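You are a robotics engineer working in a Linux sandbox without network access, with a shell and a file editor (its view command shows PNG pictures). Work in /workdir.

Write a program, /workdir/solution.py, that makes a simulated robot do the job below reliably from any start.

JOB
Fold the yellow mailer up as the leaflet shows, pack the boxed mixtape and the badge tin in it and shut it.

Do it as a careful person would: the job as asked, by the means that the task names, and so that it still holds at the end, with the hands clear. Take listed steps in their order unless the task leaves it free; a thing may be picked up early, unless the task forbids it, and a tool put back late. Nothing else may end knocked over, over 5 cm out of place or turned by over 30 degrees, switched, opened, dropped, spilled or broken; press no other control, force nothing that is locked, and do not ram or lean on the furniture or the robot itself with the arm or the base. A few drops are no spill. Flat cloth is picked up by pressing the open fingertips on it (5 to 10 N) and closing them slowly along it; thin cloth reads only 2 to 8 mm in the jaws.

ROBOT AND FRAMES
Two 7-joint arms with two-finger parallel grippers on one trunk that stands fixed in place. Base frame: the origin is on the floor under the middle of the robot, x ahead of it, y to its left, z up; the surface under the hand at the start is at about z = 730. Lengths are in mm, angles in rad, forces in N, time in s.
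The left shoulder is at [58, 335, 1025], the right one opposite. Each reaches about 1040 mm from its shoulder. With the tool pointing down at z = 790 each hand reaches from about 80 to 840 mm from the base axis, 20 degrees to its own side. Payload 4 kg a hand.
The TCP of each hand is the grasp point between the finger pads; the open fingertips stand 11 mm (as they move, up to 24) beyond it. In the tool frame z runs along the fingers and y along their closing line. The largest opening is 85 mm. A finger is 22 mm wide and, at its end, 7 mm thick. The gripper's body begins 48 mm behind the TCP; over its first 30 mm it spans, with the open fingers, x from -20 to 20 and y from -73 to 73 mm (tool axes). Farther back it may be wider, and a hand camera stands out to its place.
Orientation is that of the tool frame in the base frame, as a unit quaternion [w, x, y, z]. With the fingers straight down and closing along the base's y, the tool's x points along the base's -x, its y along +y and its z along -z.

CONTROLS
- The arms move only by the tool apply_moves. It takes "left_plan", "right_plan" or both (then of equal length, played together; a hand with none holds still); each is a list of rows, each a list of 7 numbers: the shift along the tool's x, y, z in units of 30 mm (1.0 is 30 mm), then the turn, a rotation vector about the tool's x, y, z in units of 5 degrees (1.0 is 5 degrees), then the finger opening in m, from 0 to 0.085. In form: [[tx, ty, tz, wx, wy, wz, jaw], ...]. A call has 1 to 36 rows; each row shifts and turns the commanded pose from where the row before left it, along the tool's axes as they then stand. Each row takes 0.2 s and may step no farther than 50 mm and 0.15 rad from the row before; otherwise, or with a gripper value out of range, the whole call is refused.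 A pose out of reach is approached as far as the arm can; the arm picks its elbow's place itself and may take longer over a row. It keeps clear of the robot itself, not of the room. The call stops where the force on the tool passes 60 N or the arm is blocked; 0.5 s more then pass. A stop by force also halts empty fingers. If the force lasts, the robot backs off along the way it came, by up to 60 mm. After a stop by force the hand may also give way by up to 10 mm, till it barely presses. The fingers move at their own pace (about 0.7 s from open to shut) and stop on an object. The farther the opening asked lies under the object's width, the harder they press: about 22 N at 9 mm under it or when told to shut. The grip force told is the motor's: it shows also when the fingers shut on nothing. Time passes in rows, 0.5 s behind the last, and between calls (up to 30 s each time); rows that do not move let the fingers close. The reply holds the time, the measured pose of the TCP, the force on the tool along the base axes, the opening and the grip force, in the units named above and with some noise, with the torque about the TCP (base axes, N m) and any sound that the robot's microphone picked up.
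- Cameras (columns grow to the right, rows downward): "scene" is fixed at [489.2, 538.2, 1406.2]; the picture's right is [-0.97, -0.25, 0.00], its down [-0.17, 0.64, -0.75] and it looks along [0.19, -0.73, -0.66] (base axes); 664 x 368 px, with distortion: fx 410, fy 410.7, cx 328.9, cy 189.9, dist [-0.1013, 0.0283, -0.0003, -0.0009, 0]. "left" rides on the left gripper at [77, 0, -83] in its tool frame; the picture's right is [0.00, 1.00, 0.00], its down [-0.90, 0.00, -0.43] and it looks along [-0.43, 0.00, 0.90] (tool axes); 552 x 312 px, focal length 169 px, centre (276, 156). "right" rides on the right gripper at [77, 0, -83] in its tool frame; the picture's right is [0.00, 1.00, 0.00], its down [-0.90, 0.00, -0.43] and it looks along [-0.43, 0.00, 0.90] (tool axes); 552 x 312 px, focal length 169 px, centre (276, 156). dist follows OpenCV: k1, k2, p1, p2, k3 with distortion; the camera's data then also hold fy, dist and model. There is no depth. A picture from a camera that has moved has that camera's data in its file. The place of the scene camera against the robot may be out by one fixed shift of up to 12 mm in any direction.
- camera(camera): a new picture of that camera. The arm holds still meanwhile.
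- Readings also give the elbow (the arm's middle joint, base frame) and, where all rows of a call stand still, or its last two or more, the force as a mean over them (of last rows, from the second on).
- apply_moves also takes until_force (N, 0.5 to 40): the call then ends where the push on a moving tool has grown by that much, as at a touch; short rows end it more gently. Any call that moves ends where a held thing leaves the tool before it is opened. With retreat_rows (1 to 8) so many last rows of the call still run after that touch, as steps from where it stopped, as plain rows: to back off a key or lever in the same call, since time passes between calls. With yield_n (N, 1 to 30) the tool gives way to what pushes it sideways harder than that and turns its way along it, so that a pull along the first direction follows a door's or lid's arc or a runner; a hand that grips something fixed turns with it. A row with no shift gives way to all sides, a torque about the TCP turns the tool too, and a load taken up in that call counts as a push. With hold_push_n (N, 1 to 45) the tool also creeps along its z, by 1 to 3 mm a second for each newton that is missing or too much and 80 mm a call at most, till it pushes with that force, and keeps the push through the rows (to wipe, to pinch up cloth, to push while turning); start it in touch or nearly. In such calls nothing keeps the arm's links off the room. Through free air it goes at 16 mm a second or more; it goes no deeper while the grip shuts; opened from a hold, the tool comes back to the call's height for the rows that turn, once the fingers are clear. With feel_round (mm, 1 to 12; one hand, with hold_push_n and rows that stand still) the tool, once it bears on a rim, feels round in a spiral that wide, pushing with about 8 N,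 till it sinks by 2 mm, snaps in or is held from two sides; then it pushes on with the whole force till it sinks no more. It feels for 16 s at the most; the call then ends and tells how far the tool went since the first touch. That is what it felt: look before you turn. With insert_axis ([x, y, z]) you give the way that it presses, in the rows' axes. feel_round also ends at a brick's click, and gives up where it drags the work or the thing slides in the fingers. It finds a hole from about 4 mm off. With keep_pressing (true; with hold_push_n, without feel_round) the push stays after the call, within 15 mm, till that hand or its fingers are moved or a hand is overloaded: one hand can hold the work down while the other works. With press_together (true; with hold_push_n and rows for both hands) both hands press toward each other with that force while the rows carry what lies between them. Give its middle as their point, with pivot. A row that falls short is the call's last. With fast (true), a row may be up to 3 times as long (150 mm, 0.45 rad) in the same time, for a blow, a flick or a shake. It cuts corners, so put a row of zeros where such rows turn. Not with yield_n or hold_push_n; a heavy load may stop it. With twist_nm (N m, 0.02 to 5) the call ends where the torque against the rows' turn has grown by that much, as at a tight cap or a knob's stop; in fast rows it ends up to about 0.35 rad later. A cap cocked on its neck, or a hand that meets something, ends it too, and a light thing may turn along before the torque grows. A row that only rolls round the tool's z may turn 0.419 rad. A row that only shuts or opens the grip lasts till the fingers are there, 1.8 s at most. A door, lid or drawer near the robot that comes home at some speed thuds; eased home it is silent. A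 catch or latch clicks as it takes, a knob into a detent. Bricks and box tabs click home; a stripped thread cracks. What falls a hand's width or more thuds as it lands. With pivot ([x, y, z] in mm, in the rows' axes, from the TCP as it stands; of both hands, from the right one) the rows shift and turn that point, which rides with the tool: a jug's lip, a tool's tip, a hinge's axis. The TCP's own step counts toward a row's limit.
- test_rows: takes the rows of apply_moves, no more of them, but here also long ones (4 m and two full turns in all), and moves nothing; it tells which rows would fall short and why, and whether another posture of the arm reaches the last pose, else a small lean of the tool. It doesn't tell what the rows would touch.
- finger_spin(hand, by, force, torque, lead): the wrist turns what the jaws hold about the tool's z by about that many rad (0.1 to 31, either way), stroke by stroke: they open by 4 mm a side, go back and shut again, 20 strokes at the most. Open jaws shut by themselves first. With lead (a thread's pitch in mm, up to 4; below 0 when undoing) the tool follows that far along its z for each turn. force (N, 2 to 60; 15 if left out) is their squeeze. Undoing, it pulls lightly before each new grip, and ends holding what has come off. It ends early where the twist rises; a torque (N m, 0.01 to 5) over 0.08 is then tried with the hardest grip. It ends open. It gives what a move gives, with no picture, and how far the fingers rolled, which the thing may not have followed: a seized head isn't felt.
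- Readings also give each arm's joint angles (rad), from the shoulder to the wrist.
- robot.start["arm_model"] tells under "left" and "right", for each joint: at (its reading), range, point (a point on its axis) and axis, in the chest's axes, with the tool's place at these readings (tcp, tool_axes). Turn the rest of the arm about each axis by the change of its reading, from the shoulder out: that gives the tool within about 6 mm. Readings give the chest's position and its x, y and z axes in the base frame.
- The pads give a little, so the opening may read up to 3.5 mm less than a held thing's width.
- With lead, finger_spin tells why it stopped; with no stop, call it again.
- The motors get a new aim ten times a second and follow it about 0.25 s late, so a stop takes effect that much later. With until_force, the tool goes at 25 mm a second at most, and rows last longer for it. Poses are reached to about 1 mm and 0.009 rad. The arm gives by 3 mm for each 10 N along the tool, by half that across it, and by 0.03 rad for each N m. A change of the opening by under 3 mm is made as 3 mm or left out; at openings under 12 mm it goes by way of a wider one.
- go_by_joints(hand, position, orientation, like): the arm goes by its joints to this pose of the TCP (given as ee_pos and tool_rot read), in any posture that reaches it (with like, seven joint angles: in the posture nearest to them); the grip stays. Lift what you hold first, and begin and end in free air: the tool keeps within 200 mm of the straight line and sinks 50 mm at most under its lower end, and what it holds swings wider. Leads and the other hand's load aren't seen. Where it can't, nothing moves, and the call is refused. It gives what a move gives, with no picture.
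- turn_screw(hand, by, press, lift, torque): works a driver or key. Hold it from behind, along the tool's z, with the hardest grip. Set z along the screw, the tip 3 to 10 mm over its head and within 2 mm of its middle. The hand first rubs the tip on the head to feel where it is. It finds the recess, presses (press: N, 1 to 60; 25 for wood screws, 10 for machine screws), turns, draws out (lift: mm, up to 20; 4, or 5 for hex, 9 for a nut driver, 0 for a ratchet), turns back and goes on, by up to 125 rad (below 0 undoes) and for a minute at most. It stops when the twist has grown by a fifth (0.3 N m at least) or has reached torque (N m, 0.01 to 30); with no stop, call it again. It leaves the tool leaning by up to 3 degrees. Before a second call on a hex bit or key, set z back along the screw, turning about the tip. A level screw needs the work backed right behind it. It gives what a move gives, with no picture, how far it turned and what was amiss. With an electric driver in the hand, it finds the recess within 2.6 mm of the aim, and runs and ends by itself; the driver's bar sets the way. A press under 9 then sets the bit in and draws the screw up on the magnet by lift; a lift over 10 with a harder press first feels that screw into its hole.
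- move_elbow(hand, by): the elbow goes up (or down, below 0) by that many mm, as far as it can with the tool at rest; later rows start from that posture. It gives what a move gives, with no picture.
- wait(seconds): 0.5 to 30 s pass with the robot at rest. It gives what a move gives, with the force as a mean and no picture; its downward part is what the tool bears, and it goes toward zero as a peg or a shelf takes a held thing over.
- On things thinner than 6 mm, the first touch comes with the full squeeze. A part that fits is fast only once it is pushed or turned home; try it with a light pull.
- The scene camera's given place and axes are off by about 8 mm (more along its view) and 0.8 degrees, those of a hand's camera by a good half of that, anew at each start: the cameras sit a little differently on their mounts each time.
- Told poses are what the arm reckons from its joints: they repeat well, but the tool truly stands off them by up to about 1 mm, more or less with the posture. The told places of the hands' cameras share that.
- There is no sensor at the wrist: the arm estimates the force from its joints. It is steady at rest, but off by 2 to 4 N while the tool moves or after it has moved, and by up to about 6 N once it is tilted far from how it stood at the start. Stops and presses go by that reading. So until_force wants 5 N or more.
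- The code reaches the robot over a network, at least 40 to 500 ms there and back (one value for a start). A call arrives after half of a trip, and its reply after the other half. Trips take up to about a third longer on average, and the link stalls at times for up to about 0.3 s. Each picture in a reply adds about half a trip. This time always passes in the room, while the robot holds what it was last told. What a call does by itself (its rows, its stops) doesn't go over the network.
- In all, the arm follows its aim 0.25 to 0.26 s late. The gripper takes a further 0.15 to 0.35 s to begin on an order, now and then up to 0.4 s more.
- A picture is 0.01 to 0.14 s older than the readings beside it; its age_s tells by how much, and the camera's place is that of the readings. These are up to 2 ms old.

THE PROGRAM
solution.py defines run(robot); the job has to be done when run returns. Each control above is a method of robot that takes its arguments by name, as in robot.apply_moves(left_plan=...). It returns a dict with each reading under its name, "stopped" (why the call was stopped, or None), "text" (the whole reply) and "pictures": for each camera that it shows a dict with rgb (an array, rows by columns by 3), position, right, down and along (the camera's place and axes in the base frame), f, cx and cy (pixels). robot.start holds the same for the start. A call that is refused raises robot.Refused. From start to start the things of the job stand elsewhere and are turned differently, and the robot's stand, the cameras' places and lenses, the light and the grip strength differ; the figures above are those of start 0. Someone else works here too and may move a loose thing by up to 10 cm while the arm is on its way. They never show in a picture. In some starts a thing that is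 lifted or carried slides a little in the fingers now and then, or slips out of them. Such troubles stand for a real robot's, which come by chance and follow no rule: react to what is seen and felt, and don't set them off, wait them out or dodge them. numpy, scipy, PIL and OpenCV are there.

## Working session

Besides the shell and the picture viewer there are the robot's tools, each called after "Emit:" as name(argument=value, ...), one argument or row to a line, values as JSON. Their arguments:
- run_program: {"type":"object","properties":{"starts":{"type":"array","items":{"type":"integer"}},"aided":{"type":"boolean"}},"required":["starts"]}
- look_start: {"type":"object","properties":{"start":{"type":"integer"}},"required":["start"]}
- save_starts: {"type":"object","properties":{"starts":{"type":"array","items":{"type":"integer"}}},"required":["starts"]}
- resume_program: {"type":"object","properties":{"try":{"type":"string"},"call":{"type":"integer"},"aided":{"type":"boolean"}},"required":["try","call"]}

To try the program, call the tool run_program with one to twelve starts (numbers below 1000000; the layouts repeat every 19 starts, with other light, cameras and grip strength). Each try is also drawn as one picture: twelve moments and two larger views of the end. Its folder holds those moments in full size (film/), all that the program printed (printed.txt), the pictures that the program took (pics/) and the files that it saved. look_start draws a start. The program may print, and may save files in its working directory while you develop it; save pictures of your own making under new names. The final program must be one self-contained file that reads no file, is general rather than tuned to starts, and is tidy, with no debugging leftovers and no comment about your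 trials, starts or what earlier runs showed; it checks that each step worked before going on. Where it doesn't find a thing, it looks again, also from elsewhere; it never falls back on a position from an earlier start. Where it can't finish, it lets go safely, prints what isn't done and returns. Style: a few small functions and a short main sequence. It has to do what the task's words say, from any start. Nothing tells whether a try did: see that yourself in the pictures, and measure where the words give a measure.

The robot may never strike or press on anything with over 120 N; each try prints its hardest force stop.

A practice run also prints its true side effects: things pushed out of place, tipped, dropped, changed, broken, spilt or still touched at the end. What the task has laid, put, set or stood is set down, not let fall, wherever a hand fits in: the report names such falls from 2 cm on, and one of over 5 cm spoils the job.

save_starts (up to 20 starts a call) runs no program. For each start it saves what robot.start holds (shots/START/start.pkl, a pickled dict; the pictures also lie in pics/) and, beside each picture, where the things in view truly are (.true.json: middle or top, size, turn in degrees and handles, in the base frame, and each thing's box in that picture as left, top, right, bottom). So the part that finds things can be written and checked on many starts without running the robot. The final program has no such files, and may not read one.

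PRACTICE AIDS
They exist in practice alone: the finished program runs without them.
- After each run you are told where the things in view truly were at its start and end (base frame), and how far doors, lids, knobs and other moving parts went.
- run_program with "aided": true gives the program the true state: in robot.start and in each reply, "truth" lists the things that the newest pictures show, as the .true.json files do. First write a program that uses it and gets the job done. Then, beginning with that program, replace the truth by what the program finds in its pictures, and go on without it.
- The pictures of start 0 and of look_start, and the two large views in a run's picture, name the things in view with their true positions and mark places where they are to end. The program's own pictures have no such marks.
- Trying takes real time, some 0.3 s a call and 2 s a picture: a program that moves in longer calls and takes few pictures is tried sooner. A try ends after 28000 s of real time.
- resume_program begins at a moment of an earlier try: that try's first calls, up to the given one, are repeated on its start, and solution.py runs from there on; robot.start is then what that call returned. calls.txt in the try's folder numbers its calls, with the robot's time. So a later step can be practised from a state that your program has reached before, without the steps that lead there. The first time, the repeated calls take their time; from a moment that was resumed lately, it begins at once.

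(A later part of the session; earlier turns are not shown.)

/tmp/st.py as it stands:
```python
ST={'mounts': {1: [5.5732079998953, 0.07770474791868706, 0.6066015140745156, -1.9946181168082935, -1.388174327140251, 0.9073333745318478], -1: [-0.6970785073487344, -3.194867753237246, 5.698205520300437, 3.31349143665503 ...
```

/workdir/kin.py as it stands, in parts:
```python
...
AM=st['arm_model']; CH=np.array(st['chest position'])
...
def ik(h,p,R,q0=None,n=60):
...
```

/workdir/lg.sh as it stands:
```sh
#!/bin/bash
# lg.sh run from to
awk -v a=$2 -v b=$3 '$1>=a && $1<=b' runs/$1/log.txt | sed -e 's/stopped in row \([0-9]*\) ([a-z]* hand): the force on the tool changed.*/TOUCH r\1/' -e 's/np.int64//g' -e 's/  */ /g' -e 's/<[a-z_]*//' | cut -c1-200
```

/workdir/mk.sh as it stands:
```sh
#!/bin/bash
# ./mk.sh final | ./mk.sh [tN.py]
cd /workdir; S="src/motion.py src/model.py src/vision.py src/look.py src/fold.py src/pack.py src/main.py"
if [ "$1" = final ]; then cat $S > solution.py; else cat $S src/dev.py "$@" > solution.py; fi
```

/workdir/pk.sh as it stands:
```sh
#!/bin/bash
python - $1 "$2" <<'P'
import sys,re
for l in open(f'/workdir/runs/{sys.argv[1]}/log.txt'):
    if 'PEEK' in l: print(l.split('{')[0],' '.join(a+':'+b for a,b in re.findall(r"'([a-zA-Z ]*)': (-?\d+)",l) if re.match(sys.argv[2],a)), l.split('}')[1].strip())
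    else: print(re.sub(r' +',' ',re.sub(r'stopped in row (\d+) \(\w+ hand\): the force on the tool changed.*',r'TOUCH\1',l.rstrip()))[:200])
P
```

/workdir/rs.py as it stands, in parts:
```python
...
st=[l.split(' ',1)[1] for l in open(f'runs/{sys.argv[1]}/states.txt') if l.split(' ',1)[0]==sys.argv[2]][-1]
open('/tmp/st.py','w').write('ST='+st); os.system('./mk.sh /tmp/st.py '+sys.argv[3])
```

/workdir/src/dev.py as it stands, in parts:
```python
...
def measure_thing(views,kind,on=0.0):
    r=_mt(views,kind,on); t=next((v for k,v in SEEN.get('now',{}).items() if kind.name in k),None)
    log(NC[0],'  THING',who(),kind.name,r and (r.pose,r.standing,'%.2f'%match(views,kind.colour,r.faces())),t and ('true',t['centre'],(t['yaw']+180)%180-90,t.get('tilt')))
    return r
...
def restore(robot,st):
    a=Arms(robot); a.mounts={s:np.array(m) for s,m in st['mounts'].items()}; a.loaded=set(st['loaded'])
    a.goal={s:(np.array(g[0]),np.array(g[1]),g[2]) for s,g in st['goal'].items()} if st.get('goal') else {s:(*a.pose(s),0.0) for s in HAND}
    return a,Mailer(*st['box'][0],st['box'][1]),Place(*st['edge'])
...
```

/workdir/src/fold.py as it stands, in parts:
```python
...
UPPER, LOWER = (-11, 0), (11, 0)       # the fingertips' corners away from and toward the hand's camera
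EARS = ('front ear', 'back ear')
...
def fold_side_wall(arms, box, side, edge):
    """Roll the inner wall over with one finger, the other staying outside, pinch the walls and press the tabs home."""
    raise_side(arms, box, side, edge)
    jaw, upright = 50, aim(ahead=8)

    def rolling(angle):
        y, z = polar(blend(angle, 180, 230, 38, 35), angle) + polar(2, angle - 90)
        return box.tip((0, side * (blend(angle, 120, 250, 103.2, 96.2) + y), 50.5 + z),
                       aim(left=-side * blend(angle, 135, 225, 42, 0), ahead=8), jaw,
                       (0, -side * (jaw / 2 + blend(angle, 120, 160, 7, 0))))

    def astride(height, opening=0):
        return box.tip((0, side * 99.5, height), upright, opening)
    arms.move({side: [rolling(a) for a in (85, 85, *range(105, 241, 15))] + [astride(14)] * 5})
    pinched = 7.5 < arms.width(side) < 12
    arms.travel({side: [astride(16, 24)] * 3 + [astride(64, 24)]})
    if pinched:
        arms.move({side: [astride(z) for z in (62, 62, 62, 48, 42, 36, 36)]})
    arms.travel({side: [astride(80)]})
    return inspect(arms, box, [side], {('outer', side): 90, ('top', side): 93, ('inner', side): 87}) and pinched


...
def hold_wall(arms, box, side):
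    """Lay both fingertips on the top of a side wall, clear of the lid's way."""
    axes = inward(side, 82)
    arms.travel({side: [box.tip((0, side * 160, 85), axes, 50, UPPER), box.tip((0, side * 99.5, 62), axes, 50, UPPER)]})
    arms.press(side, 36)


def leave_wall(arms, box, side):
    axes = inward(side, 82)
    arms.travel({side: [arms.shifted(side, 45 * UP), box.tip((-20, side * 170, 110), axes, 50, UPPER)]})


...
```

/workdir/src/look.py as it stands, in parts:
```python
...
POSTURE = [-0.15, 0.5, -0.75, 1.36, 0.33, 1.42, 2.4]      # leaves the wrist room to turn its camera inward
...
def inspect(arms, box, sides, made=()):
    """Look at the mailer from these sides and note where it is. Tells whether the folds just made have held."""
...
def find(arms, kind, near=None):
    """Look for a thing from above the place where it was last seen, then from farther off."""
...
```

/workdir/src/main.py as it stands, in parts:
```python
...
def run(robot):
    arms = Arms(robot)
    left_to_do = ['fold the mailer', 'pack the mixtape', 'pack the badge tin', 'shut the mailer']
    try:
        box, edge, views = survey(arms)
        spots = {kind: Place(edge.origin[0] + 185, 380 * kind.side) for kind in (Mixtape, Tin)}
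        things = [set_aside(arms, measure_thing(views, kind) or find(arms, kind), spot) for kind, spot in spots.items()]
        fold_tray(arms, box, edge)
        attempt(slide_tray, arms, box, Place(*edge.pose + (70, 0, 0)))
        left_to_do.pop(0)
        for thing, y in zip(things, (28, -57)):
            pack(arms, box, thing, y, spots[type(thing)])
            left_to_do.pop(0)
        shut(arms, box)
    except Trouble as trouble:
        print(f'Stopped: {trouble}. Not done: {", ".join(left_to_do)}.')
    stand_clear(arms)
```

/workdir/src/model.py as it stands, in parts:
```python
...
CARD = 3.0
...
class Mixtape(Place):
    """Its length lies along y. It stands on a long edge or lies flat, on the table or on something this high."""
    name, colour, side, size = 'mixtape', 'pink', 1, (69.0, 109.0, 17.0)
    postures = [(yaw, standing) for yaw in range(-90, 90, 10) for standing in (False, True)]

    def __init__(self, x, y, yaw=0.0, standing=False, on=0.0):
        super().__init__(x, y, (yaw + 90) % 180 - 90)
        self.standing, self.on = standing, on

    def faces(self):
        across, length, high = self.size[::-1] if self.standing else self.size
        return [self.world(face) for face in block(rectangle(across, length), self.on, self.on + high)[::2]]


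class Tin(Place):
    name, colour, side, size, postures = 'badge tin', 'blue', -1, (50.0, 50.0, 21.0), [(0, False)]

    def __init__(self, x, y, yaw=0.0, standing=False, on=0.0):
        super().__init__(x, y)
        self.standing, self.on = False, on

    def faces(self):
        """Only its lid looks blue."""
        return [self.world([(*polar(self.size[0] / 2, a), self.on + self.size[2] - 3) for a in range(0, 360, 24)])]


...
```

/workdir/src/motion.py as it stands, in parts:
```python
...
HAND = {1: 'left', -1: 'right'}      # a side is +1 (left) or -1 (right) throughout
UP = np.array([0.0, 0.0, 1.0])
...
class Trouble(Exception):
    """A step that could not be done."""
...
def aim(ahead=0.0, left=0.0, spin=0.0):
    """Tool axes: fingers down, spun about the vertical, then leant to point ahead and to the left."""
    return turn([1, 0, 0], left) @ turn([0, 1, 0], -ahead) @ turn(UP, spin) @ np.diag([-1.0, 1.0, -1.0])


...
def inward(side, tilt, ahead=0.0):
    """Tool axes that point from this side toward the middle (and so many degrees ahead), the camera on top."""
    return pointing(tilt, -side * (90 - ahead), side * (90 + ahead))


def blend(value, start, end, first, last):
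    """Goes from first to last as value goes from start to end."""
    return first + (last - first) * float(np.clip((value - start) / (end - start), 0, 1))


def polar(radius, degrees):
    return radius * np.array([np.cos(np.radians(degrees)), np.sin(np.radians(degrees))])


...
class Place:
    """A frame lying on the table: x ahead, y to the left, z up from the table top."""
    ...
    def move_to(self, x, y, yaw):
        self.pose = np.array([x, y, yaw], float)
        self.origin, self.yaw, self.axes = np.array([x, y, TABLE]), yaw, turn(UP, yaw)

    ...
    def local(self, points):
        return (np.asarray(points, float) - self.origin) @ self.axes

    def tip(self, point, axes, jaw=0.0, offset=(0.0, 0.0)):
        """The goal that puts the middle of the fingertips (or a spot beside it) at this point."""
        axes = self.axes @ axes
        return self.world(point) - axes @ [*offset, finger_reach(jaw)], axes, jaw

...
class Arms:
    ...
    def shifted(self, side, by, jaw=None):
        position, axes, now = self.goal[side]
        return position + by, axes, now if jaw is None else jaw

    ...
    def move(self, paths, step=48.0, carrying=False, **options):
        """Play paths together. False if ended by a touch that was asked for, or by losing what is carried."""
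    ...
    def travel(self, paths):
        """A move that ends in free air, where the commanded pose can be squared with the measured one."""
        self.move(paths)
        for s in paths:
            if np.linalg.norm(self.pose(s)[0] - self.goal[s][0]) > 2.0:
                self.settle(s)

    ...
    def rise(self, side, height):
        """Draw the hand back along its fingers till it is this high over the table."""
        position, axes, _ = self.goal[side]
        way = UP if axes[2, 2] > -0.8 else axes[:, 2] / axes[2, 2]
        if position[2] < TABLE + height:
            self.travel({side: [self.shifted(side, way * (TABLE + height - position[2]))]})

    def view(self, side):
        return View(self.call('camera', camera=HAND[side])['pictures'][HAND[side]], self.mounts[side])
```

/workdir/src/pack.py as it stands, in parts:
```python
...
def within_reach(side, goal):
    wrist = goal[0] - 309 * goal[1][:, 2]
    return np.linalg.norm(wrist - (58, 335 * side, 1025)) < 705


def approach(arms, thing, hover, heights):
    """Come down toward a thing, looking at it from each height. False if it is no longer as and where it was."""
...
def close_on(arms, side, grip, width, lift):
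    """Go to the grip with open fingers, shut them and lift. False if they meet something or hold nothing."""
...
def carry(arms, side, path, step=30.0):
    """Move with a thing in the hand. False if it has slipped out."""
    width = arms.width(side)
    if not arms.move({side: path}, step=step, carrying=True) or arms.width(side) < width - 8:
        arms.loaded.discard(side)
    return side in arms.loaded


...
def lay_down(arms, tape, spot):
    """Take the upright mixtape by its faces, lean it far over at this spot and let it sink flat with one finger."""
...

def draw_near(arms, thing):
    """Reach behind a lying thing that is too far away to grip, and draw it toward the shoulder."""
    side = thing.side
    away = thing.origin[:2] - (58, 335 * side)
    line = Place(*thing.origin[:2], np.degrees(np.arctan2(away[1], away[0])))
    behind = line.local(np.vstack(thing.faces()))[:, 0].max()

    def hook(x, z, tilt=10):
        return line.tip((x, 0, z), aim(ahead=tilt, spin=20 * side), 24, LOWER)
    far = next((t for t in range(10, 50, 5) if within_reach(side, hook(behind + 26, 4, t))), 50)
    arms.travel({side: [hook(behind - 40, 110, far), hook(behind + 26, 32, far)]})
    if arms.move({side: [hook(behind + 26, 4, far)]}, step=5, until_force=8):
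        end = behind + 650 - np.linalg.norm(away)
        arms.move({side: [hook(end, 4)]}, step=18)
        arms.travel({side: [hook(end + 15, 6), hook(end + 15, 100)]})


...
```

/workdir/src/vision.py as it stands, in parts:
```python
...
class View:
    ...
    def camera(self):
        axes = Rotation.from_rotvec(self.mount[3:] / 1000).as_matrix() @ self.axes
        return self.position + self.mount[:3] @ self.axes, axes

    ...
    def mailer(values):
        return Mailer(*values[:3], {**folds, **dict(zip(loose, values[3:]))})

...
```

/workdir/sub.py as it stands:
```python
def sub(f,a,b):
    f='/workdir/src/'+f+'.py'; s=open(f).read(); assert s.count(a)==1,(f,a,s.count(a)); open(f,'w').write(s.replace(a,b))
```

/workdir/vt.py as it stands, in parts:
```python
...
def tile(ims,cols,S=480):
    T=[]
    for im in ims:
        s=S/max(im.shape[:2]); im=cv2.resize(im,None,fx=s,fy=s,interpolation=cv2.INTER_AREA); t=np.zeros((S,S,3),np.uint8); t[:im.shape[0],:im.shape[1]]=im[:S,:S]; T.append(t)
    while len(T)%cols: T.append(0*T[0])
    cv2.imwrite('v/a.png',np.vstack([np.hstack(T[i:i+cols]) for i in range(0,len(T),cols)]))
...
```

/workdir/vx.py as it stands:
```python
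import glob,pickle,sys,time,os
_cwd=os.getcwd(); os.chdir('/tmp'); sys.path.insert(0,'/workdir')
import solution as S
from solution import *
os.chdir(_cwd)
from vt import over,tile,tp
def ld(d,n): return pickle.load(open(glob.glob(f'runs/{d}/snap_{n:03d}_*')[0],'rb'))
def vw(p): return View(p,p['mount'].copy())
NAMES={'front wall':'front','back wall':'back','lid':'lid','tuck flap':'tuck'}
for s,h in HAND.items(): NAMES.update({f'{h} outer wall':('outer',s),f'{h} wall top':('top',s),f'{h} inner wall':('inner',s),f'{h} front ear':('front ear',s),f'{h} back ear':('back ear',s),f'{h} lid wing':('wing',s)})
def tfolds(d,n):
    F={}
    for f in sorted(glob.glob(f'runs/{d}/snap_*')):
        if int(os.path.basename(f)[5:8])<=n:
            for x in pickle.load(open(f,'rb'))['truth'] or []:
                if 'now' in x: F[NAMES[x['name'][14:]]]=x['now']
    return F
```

Emit:
resume_program(
  try="runs/044_start18",
  call=65,
  aided=true,
)

```text
start 18: the program ran to its end; ended at 170 s after 16 calls; force stops 0; side effects: tape mailer is still touched; picture: runs/046_start18/film.png
truly, at the start (base frame, mm): yellow mailer middle [628.0, 31.0, 731.0], turned -92.0 degrees; boxed mixtape middle [604.0, 289.0, 764.0], turned -55.0 degrees; yellow mailer inside top [632.0, 31.0, 733.0], turned -92.0 degrees; badge tin middle [822.0, -286.0, 740.0], turned -93.0 degrees; yellow mailer left front ear middle [557.0, 157.0, 731.0], turned to -0.0 degrees (shut 90.0, open 0.0); yellow mailer left wall top middle [634.0, 187.0, 731.0], turned to 0.0 degrees (shut 90.0, open 0.0); yellow mailer left inner wall middle [635.0, 214.0, 731.0], turned to 0.0 degrees (shut 90.0, open 0.0); yellow mailer left outer wall middle [633.0, 159.0, 731.0], turned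 to 0.0 degrees (shut 90.0, open 0.0); yellow mailer front wall middle [551.0, 34.0, 731.0], turned to 0.0 degrees (shut 90.0, open 0.0); yellow mailer left back ear middle [708.0, 151.0, 731.0], turned to 0.0 degrees (shut 90.0, open 0.0); yellow mailer back wall middle [705.0, 28.0, 731.0], turned to -0.0 degrees (shut 90.0, open 0.0); yellow mailer left lid wing middle [786.0, 135.0, 731.0], turned to 0.0 degrees (shut 90.0, open 0.0); yellow mailer right front ear middle [548.0, -88.0, 731.0], turned to -0.0 degrees (shut 90.0, open 0.0)
truly, at the end (base frame, mm): yellow mailer middle [517.0, -4.0, 731.0], turned -91.0 degrees; boxed mixtape middle [669.0, 384.0, 738.0], turned -88.0 degrees; yellow mailer inside top [521.0, -4.0, 733.0], turned -91.0 degrees; badge tin middle [822.0, -286.0, 740.0], turned -93.0 degrees; yellow mailer right wall top middle [515.0, -104.0, 780.0], turned to 90.7 degrees (shut 90.0, open 0.0); yellow mailer right lid wing middle [571.0, -114.0, 833.0], turned to 1.0 degrees (shut 90.0, open 0.0); yellow mailer left outer wall middle [518.0, 124.0, 732.0], turned to 0.1 degrees (shut 90.0, open 0.0); yellow mailer left back ear middle [580.0, 116.0, 754.0], turned to -23.6 degrees (shut 90.0, open 0.0); yellow mailer right inner wall middle [516.0, -100.0, 756.0], turned to 88.5 degrees (shut 90.0, open 0.0); yellow mailer right outer wall middle [515.0, -108.0, 756.0], turned to 89.4 degrees (shut 90.0, open 0.0); yellow mailer back wall middle [570.0, -5.0, 756.0], turned to 87.6 degrees (shut 90.0, open 0.0); yellow mailer right back ear middle [546.0, -104.0, 756.0], turned to 89.4 degrees (shut 90.0, open 0.0); yellow mailer left wall top middle [518.0, 152.0, 732.0], turned to 0.0 degrees (shut 90.0, open 0.0); yellow mailer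 left front ear middle [453.0, 115.0, 755.0], turned to -34.1 degrees (shut 90.0, open 0.0); yellow mailer front wall middle [464.0, -3.0, 756.0], turned to 89.7 degrees (shut 90.0, open 0.0); yellow mailer left lid wing middle [574.0, 105.0, 833.0], turned to -1.7 degrees (shut 90.0, open 0.0)
truly, parts that move: yellow mailer left front ear turns from 90 (shut) to 0 (open) degrees: -0 at the start, -34.1 to -0 on the way, -34.1 at the end; yellow mailer left wall top turns from 90 (shut) to 0 (open) degrees: 0 at the start, 0 to 0 on the way, 0 at the end; yellow mailer left inner wall turns from 90 (shut) to 0 (open) degrees: 0 at the start, 0 to 0 on the way, 0 at the end; yellow mailer left outer wall turns from 90 (shut) to 0 (open) degrees: 0 at the start, 0 to 0.1 on the way, 0.1 at the end; yellow mailer front wall turns from 90 (shut) to 0 (open) degrees: 0 at the start, 0 to 89.8 on the way, 89.7 at the end; yellow mailer left back ear turns from 90 (shut) to 0 (open) degrees: 0 at the start, -23.6 to 0 on the way, -23.6 at the end; yellow mailer back wall turns from 90 (shut) to 0 (open) degrees: -0 at the start, -0 to 87.6 on the way, 87.6 at the end; yellow mailer left lid wing turns from 90 (shut) to 0 (open) degrees: 0 at the start, -1.7 to 0 on the way, -1.7 at the end
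```

```bash
cd /workdir && ./pk.sh 046_start18 'R(inner|outer|wall)'
```

```text
1 156s run<_run_code l z7 w0.0 F[-3 0 31] r z18 w19.5 F[1 3 5]
   PEEK pinch  Rinner:75 Router:89 Rwall top:88 [516.8  -3.8  -0.6]
3 158s run<_run_code l z7 w0.0 F[-3 0 31] r z19 w15.1 F[0 0 6]
   PEEK 16  Rinner:96 Router:89 Rwall top:75 [516.8  -3.8  -0.6]
5 159s run<_run_code l z7 w0.0 F[-3 0 31] r z19 w9.6 F[0 0 4]
   PEEK 18  Rinner:109 Router:90 Rwall top:71 [516.8  -3.8  -0.6]
7 161s run<_run_code l z7 w0.0 F[-3 0 31] r z19 w9.6 F[ 2 2 -1]
   PEEK 20  Rinner:109 Router:90 Rwall top:71 [516.8  -3.8  -0.6]
9 162s run<_run_code l z7 w0.0 F[-3 0 32] r z19 w9.6 F[ 2 3 -5]
   PEEK 22  Rinner:109 Router:90 Rwall top:71 [516.6  -4.   -0.9]
11 166s run<_run_code l z7 w0.0 F[-3 0 31] r z64 w24.4 F[ 1 -1 1]
   PEEK open  Rinner:106 Router:90 Rwall top:73 [516.6  -4.   -0.9]
13 168s run<_run_code l z7 w0.0 F[-2 0 30] r z52 w0.0 F[-6 -4 32] [('heard', 'click, click')]
   PEEK press  Rinner:89 Router:91 Rwall top:92 [516.6  -4.   -0.9]
15 169s run<_run_code l z7 w0.0 F[-2 0 31] r z80 w0.0 F[ 1 -1 0]
   PEEK end  Rinner:88 Router:89 Rwall top:91 [516.6  -4.   -0.9]
```

```bash
cd /workdir && cat > /tmp/a.py <<'E'
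import sys; sys.path.insert(0,'/workdir')
from vx import *
import kin
print(np.round(kin.AM['left']['range'],2).tolist())
for s in HAND:
  for P in ((560,170),(673,380),(760,200)):
    q=np.array(POSTURE); out=[]
    for d in (1,-1):
      q,e=kin.ik(HAND[s],np.array([P[0],s*P[1],760.]),aim(),np.array(POSTURE))
      for sp in range(0,181,30):
        q,e=kin.ik(HAND[s],np.array([P[0],s*P[1],760.]),aim(spin=d*sp),q); out.append((d*sp,round(q[6],1),'X' if e>3e-3 else ''))
    print(s,P,' '.join('%d:%.1f%s'%o for o in sorted(set(out))))
E
python /tmp/a.py
```

```text
[[-3.05, 3.05], [-2.2, 2.2], [-3.05, 3.05], [0.03, 2.53], [-3.05, 3.05], [-2.04, 2.04], [-3.05, 3.05]]
1 (560, 170) -180:3.0 -150:2.8 -120:2.3 -90:3.0X -60:3.0 -30:2.8 0:2.3 30:1.9 60:1.5 90:1.1 120:0.7 150:0.3 180:-0.1
1 (673, 380) -180:3.0X -150:3.0 -120:2.5 -90:3.0X -60:3.0X -30:3.0X 0:2.9 30:2.4 60:1.9 90:1.5 120:1.1 150:0.6 180:0.2
1 (760, 200) -180:3.0 -150:2.6 -120:2.1 -90:3.0X -60:3.0X -30:3.0X 0:2.8 30:2.3 60:1.8 90:1.3 120:0.8 150:0.3 180:-0.2
-1 (560, 170) -180:-0.1 -150:0.3 -120:0.7 -90:1.1 -60:1.5 -30:1.9 0:2.3 30:2.8 60:3.0 90:3.0X 120:2.4X 150:2.8 180:3.0
-1 (673, 380) -180:0.2 -150:0.6 -120:1.1 -90:1.5 -60:1.9 -30:2.4 0:2.9 30:3.0X 60:3.0X 90:2.1X 120:2.6 150:3.0 180:3.0X
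-1 (760, 200) -180:-0.2 -150:0.3 -120:0.8 -90:1.3 -60:1.8 -30:2.3 0:2.8 30:3.0X 60:3.0X 90:3.0X 120:2.1 150:2.6 180:3.0
```

```bash
cd /workdir && python - <<'E'
from sub import sub
sub('fold',"""[astride(14)] * 5})
    pinched = 7.5 < arms.width(side) < 12
    arms.travel({side: [astride(16, 24)] * 3 + [astride(64, 24)]})""","""[astride(14)] * 4})
    for lift in (19, 22, 25):      # rising lets the tabs slide over the floor
        arms.move({side: [astride(16), astride(lift), astride(lift)]})
        pinched = 7.5 < arms.width(side) < 12
        if pinched:
            break
    arms.travel({side: [astride(19, 24)] * 3 + [astride(64, 24)]})""")
s=open('src/pack.py').read()
a=s.index('def draw_near'); 
s=s[:a]+'''def drag(arms, thing, spot):
    """Press the shut fingertips on a lying thing and draw it over the table to this spot."""
    side, way = thing.side, thing.origin - spot.origin
    ahead = np.clip(np.degrees(np.arctan2(way[0], -side * way[1])), 0, 90)

    def over(place, height):
        return Place(*place.origin[:2]).tip((0, 0, thing.size[2] + height), inward(side, 35, ahead), 0, LOWER)
    if approach(arms, thing, lambda height: over(thing, height), (130,)):
        arms.travel({side: [over(thing, 10)]})
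        if not arms.move({side: [over(thing, -7)]}, step=5, until_force=5):
            arms.move({side: [over(thing, -2), over(spot, -2)]}, step=15)
            thing.move_to(*spot.origin[:2], thing.yaw)
        arms.travel({side: [arms.shifted(side, 40 * UP)]})


def flat_grip(thing, jaw, height=0.0):
    """The goal that holds a lying thing across its width, by the upper part of its edges."""
    return *thing.tip((0, 0, thing.size[2] - 10 + height), inward(thing.side, 0), thing.size[0])[:2], jaw


def can_grip(box, thing):
    """Whether a lying thing is within reach, and far enough from the mailer for the hand and its camera."""
    x, y, _ = box.local(thing.origin)
    return within_reach(thing.side, flat_grip(thing, 0, 30)) and (x > 155 or thing.side * y > 240)


def take_flat(arms, thing):
    if thing.yaw > 60:
        thing.move_to(*thing.pose - (0, 0, 180))
    return (approach(arms, thing, lambda height: flat_grip(thing, 85, height), (90, 24))
            and close_on(arms, thing.side, lambda jaw: flat_grip(thing, jaw), thing.size[0], 15))


def set_aside(arms, thing, spot):
    """See to it that a thing lies flat and out of the way of the folding. Gives it as it then lies."""
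    for _ in range(7):
        if thing.standing:
            lay_down(arms, thing, spot)
        elif thing.side * thing.origin[1] - thing.size[1] / 2 > blend(thing.origin[0], 620, 660, 240, 185):
            return thing
        else:
            drag(arms, thing, spot)
        thing = find(arms, type(thing), thing)
    raise Trouble(f'could not set the {thing.name} aside')


def put_in(arms, box, thing):
    """Lower what the hand holds into the mailer, leaning it clear of the lid, and let go just over the floor."""
    side, width = thing.side, thing.size[0]

    def holding(rise, out=0.0, ahead=0.0):
        x, z = polar(rise, 99)
        return *box.tip((4 + x + ahead, thing.berth + side * out, 22 + z), aim(ahead=9, spin=90 * side), width)[:2], 0
    ahead = min(box.local(thing.origin)[0], 150)
    if carry(arms, side, [holding(5, 260, ahead), holding(5, 260), holding(55, 190), holding(55, 8), holding(35, 8)]):
        if arms.move({side: [holding(-4, 8)]}, step=5, carrying=True, until_force=8):
            arms.move({side: [holding(-4)]}, step=5, carrying=True)
    arms.move({side: [arms.shifted(side, 0, width + 6)] * 4})
    arms.loaded.discard(side)
    arms.rise(side, 130)


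def inside(box, thing):
    return np.all(np.abs(box.local(thing.origin)[:2]) < (52, 100))


def packed(arms, box, kind):
    """Whether the thing is seen lying in the mailer."""
    inspect(arms, box, [kind.side])
    for x in (-160, -80):
        arms.travel({kind.side: [box.tip((x, kind.side * 160, 205), inward(kind.side, 35))]})
        thing = measure_thing([arms.view(kind.side)], kind, CARD)
        if thing and inside(box, thing):
            return not thing.standing
    return False


def pack(arms, box, thing, spot):
    """One hand holds the tray while the other sets the thing in it."""
    side, kind = thing.side, type(thing)
    hold_wall(arms, box, -side)
    inspect(arms, box, [side])
    for _ in range(8):
        thing = find(arms, kind, thing)
        if inside(box, thing):
            break
        if thing.standing:
            lay_down(arms, thing, spot)
        elif not can_grip(box, thing):
            drag(arms, thing, spot)
        elif take_flat(arms, thing):
            put_in(arms, box, thing)
            if packed(arms, box, kind):
                leave_wall(arms, box, -side)
                inspect(arms, box, HAND)
                return
    raise Trouble(f'could not pack the {kind.name}')
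'''
open('src/pack.py','w').write(s)
sub('model',"""    name, colour, side, size = 'mixtape', 'pink', 1, (69.0, 109.0, 17.0)""","""    name, colour, side, size, berth = 'mixtape', 'pink', 1, (69.0, 109.0, 17.0), 24""")
sub('model',"""    name, colour, side, size, postures = 'badge tin', 'blue', -1, (50.0, 50.0, 21.0), [(0, False)]""","""    name, colour, side, size, berth = 'badge tin', 'blue', -1, (50.0, 50.0, 21.0), -56
    postures = [(0, False)]""")
sub('main',"""        for thing, y in zip(things, (28, -57)):
            pack(arms, box, thing, y, spots[type(thing)])""","""        for thing in things:
            pack(arms, box, thing, spots[type(thing)])""")
from vx import *
m={1:ld('044_start9',107)['mount'].tolist(),-1:ld('044_start9',102)['mount'].tolist()}
F={'back':88,'front':90,**{(e,s):88 for e in EARS for s in HAND},**{(n,s):a for n,a in (('outer',90),('top',93),('inner',87)) for s in HAND}}
open('/tmp/st.py','w').write('ST=%r\n'%dict(mounts=m,loaded=[],box=([556.4,-0.6,0.3],F),edge=[486.5,0,0]))
E
cat > t12.py <<'E'
def run(robot):
    arms,box,edge=restore(robot,ST); arms.goal[-1]=(*arms.goal[-1][:2],50)
    t=find(arms,Mixtape,Mixtape(667,386))
    for spot in (Place(600,300),Place(673,380)):
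        drag(arms,t,spot); t=find(arms,Mixtape,t)
    leave_wall(arms,box,-1)
    t=find(arms,Tin,Tin(741,-242))
    for spot in (Place(673,-380),):
        drag(arms,t,spot); t=find(arms,Tin,t)
E
./mk.sh /tmp/st.py t12.py
```

```text
(no output)
```

Emit:
resume_program(
  try="runs/044_start9",
  call=107,
  aided=true,
)

```text
start 9: the program ran to its end; ended at 320 s after 29 calls; force stops 0; side effects: none; picture: runs/047_start9/film.png
truly, at the start (base frame, mm): yellow mailer middle [605.0, 107.0, 731.0], turned -59.0 degrees; boxed mixtape middle [720.0, 364.0, 764.0], turned -123.0 degrees; yellow mailer inside top [608.0, 109.0, 733.0], turned -59.0 degrees; badge tin middle [741.0, -242.0, 740.0], turned -72.0 degrees; yellow mailer right front ear middle [604.0, -37.0, 731.0], turned to -0.0 degrees (shut 90.0, open 0.0); yellow mailer front wall middle [539.0, 67.0, 731.0], turned to 0.0 degrees (shut 90.0, open 0.0); yellow mailer right outer wall middle [671.0, -3.0, 731.0], turned to 0.0 degrees (shut 90.0, open 0.0); yellow mailer right wall top middle [686.0, -27.0, 731.0], turned to 0.0 degrees (shut 90.0, open 0.0); yellow mailer right inner wall middle [700.0, -50.0, 731.0], turned to 0.0 degrees (shut 90.0, open 0.0); yellow mailer right back ear middle [733.0, 41.0, 731.0], turned to 0.0 degrees (shut 90.0, open 0.0); yellow mailer left front ear middle [476.0, 172.0, 731.0], turned to -0.0 degrees (shut 90.0, open 0.0); yellow mailer back wall middle [670.0, 147.0, 731.0], turned to -0.0 degrees (shut 90.0, open 0.0); yellow mailer left outer wall middle [538.0, 216.0, 731.0], turned to 0.0 degrees (shut 90.0, open 0.0); yellow mailer right lid wing middle [793.0, 93.0, 731.0], turned to 0.0 degrees (shut 90.0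, open 0.0); yellow mailer left wall top middle [523.0, 240.0, 731.0], turned to 0.0 degrees (shut 90.0, open 0.0); yellow mailer lid middle [735.0, 186.0, 731.0], turned to -0.0 degrees (shut 90.0, open 0.0)
truly, at the end (base frame, mm): yellow mailer middle [558.0, 0.0, 731.0], turned -90.0 degrees; boxed mixtape middle [712.0, 347.0, 738.0], turned -88.0 degrees; yellow mailer inside top [562.0, 0.0, 733.0], turned -90.0 degrees; badge tin middle [673.0, -385.0, 740.0], turned -72.0 degrees; yellow mailer left lid wing middle [610.0, 110.0, 833.0], turned to -1.8 degrees (shut 90.0, open 0.0); yellow mailer left wall top middle [557.0, 100.0, 780.0], turned to 92.3 degrees (shut 90.0, open 0.0); yellow mailer left outer wall middle [557.0, 104.0, 756.0], turned to 89.4 degrees (shut 90.0, open 0.0); yellow mailer tuck flap middle [611.0, 0.0, 903.0], turned to 0.2 degrees (shut 90.0, open 0.0); yellow mailer right inner wall middle [558.0, -96.0, 756.0], turned to 87.0 degrees (shut 90.0, open 0.0); yellow mailer lid middle [611.0, 0.0, 831.0], turned to 0.2 degrees (shut 90.0, open 0.0); yellow mailer back wall middle [610.0, 0.0, 756.0], turned to 89.6 degrees (shut 90.0, open 0.0); yellow mailer front wall middle [505.0, 0.0, 756.0], turned to 90.3 degrees (shut 90.0, open 0.0)
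truly, parts that move: yellow mailer right front ear turns from 90 (shut) to 0 (open) degrees: -0 at the start, -68.2 to 167.5 on the way, 89.4 at the end; yellow mailer front wall turns from 90 (shut) to 0 (open) degrees: 0 at the start, -0.9 to 157.6 on the way, 90.3 at the end; yellow mailer right outer wall turns from 90 (shut) to 0 (open) degrees: 0 at the start, 0 to 90.6 on the way, 89.4 at the end; yellow mailer right wall top turns from 90 (shut) to 0 (open) degrees: 0 at the start, 0 to 93.5 on the way, 92.1 at the end; yellow mailer right inner wall turns from 90 (shut) to 0 (open) degrees: 0 at the start, 0 to 110 on the way, 87 at the end; yellow mailer right back ear turns from 90 (shut) to 0 (open) degrees: 0 at the start, -50.5 to 161 on the way, 89.4 at the end; yellow mailer left front ear turns from 90 (shut) to 0 (open) degrees: -0 at the start, -68.2 to 166.4 on the way, 89.4 at the end; yellow mailer back wall turns from 90 (shut) to 0 (open) degrees: -0 at the start, -0.5 to 152.3 on the way, 89.6 at the end
```

```bash
cd /workdir && ./lg.sh 047_start9 0 100
```

```text
1 268s find l z219 w84.8 F[2 1 0] r z62 w50.5 F[ 1 3 36] 
2 THING find mixtape (array([666.8, 385.2, 1.2]), False, '0.99') ('true', [667.0, 386.0, 738.0], 2.0, 180)
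3 272s approach l z140 w0.0 F[ 2 -1 -2] r z62 w50.5 F[ 1 3 36] 
4 THING approach mixtape (array([667.4, 385.3, 1.7]), False, '0.99') ('true', [667.0, 386.0, 738.0], 2.0, 180)
5 275s drag l z20 w0.0 F[ 1 0 -1] r z62 w50.0 F[ 1 3 36] 
6 277s drag l z6 w0.0 F[0 0 0] r z62 w50.5 F[ 1 3 36] TOUCH r4
7 279s drag l z9 w0.0 F[ 1 0 -1] r z62 w50.5 F[ 1 3 36] 
8 281s drag l z48 w0.0 F[ 2 -2 -2] r z62 w50.5 F[ 1 3 36] 
9 284s find l z189 w0.0 F[ 1 -2 -2] r z62 w50.5 F[ 2 3 36] 
10 287s find l z220 w85.2 F[ 1 0 -2] r z62 w50.5 F[ 2 3 36] 
11 THING find mixtape (array([711.7, 345.4, -0.3]), False, '0.99') ('true', [712.0, 347.0, 738.0], 2.0, 180)
12 290s approach l z140 w0.0 F[ 0 0 -1] r z62 w50.5 F[ 1 3 36] 
13 THING approach mixtape None ('true', [712.0, 347.0, 738.0], 2.0, 180)
14 293s find l z190 w0.0 F[ 1 -1 -1] r z62 w50.5 F[ 1 4 36] 
15 296s find l z219 w84.8 F[ 1 -1 -1] r z62 w50.5 F[ 2 4 36] 
16 THING find mixtape (array([711.5, 346.3, 1.3]), False, '0.99') ('true', [712.0, 347.0, 738.0], 2.0, 180)
17 298s leave_wall l z219 w84.8 F[ 0 0 -1] r z104 w50.0 F[2 6 2] 
18 299s find l z219 w84.8 F[ 0 -1 -1] r z206 w50.0 F[2 4 2] 
19 303s find l z219 w84.8 F[ 0 -1 -1] r z217 w85.2 F[0 2 1] 
20 THING find badge tin (array([ 740.9, -242.2, 0. ]), False, '0.99') ('true', [741.0, -242.0, 740.0], 18.0, 0)
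21 307s approach l z219 w84.8 F[ 0 -1 -1] r z146 w0.0 F[1 3 2] 
22 THING approach badge tin (array([ 741. , -240.5, 0. ]), False, '0.97') ('true', [741.0, -242.0, 740.0], 18.0, 0)
23 309s drag l z219 w84.8 F[ 0 -1 -1] r z27 w0.0 F[1 3 6] 
24 310s drag l z219 w84.8 F[ 0 0 -1] r z27 w0.0 F[0 3 4] TOUCH r2
25 313s drag l z219 w84.8 F[ 0 0 -1] r z27 w0.0 F[ 4 6 20] 
26 315s drag l z219 w84.8 F[ 0 0 -1] r z54 w0.0 F[1 3 1] 
27 317s find l z219 w84.8 F[-1 0 -1] r z192 w0.0 F[2 3 1] 
28 319s find l z219 w84.8 F[ 0 0 -2] r z220 w84.8 F[1 1 0] 
29 THING find badge tin (array([ 672.3, -383.8, 0. ]), False, '0.96') ('true', [673.0, -385.0, 740.0], 18.0, 0)
```

```bash
cd /workdir && cat > /tmp/a.py <<'E'
import sys; sys.path.insert(0,'/workdir')
from vx import *
ims=[]
for d,n in (('047_start9',4),('047_start9',13),('047_start9',22),('044_start9',120)):
    p=ld(d,n); v=vw(p); ims.append(np.array(p['rgb'])[:,120:432,::-1])
tile(ims,4,350)
E
python /tmp/a.py
```

```text
(no output)
```

View /workdir/v/a.png

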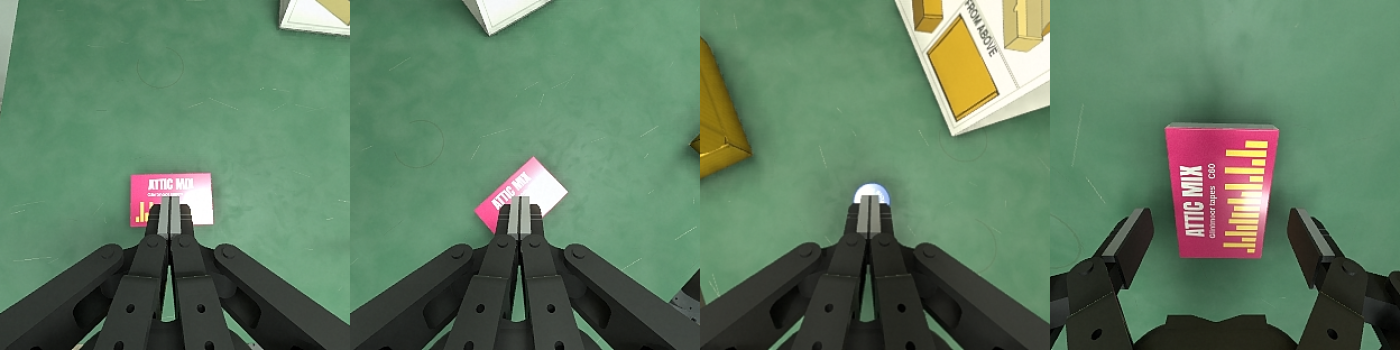

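```bash
cd /workdir && sed -i 's/\bUPPER\b/FAR/g; s/\bLOWER\b/NEAR/g' src/fold.py src/pack.py && python - <<'E'
from sub import sub
sub('fold',"""FAR, NEAR = (-11, 0), (11, 0)       # the fingertips' corners away from and toward the hand's camera""","""FAR, NEAR = (-11, 0), (11, 0)      # the fingertips' corners far from and near to the hand's camera""")
sub('pack',"""    ahead = np.clip(np.degrees(np.arctan2(way[0], -side * way[1])), 0, 90)

    def over(place, height):
        return Place(*place.origin[:2]).tip((0, 0, thing.size[2] + height), inward(side, 35, ahead), 0, NEAR)
    if approach(arms, thing, lambda height: over(thing, height), (130,)):
        arms.travel({side: [over(thing, 10)]})
        if not arms.move({side: [over(thing, -7)]}, step=5, until_force=5):
            arms.move({side: [over(thing, -2), over(spot, -2)]}, step=15)
            thing.move_to(*spot.origin[:2], thing.yaw)
        arms.travel({side: [arms.shifted(side, 40 * UP)]})
""","""    axes = inward(side, 35, np.clip(np.degrees(np.arctan2(way[0], -side * way[1])), 0, 90))

    def over(place, height, back=0.0, jaw=0.0):
        return Place(*place.origin[:2]).tip((thing.size[2] + height) * UP - back * axes[:, 2], axes, jaw, FAR)
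    if approach(arms, thing, lambda back: over(thing, 10, back, 85), (120, 45)):
        arms.travel({side: [over(thing, 10, 45)] * 3 + [over(thing, 10)]})
        if not arms.move({side: [over(thing, -12)]}, step=5, until_force=5):
            arms.move({side: [over(thing, -4), over(spot, -4)]}, step=15)
            thing.move_to(*spot.origin[:2], thing.yaw)
        arms.travel({side: [arms.shifted(side, 40 * UP)]})
""")
E
./mk.sh
```

```text
(no output)
```

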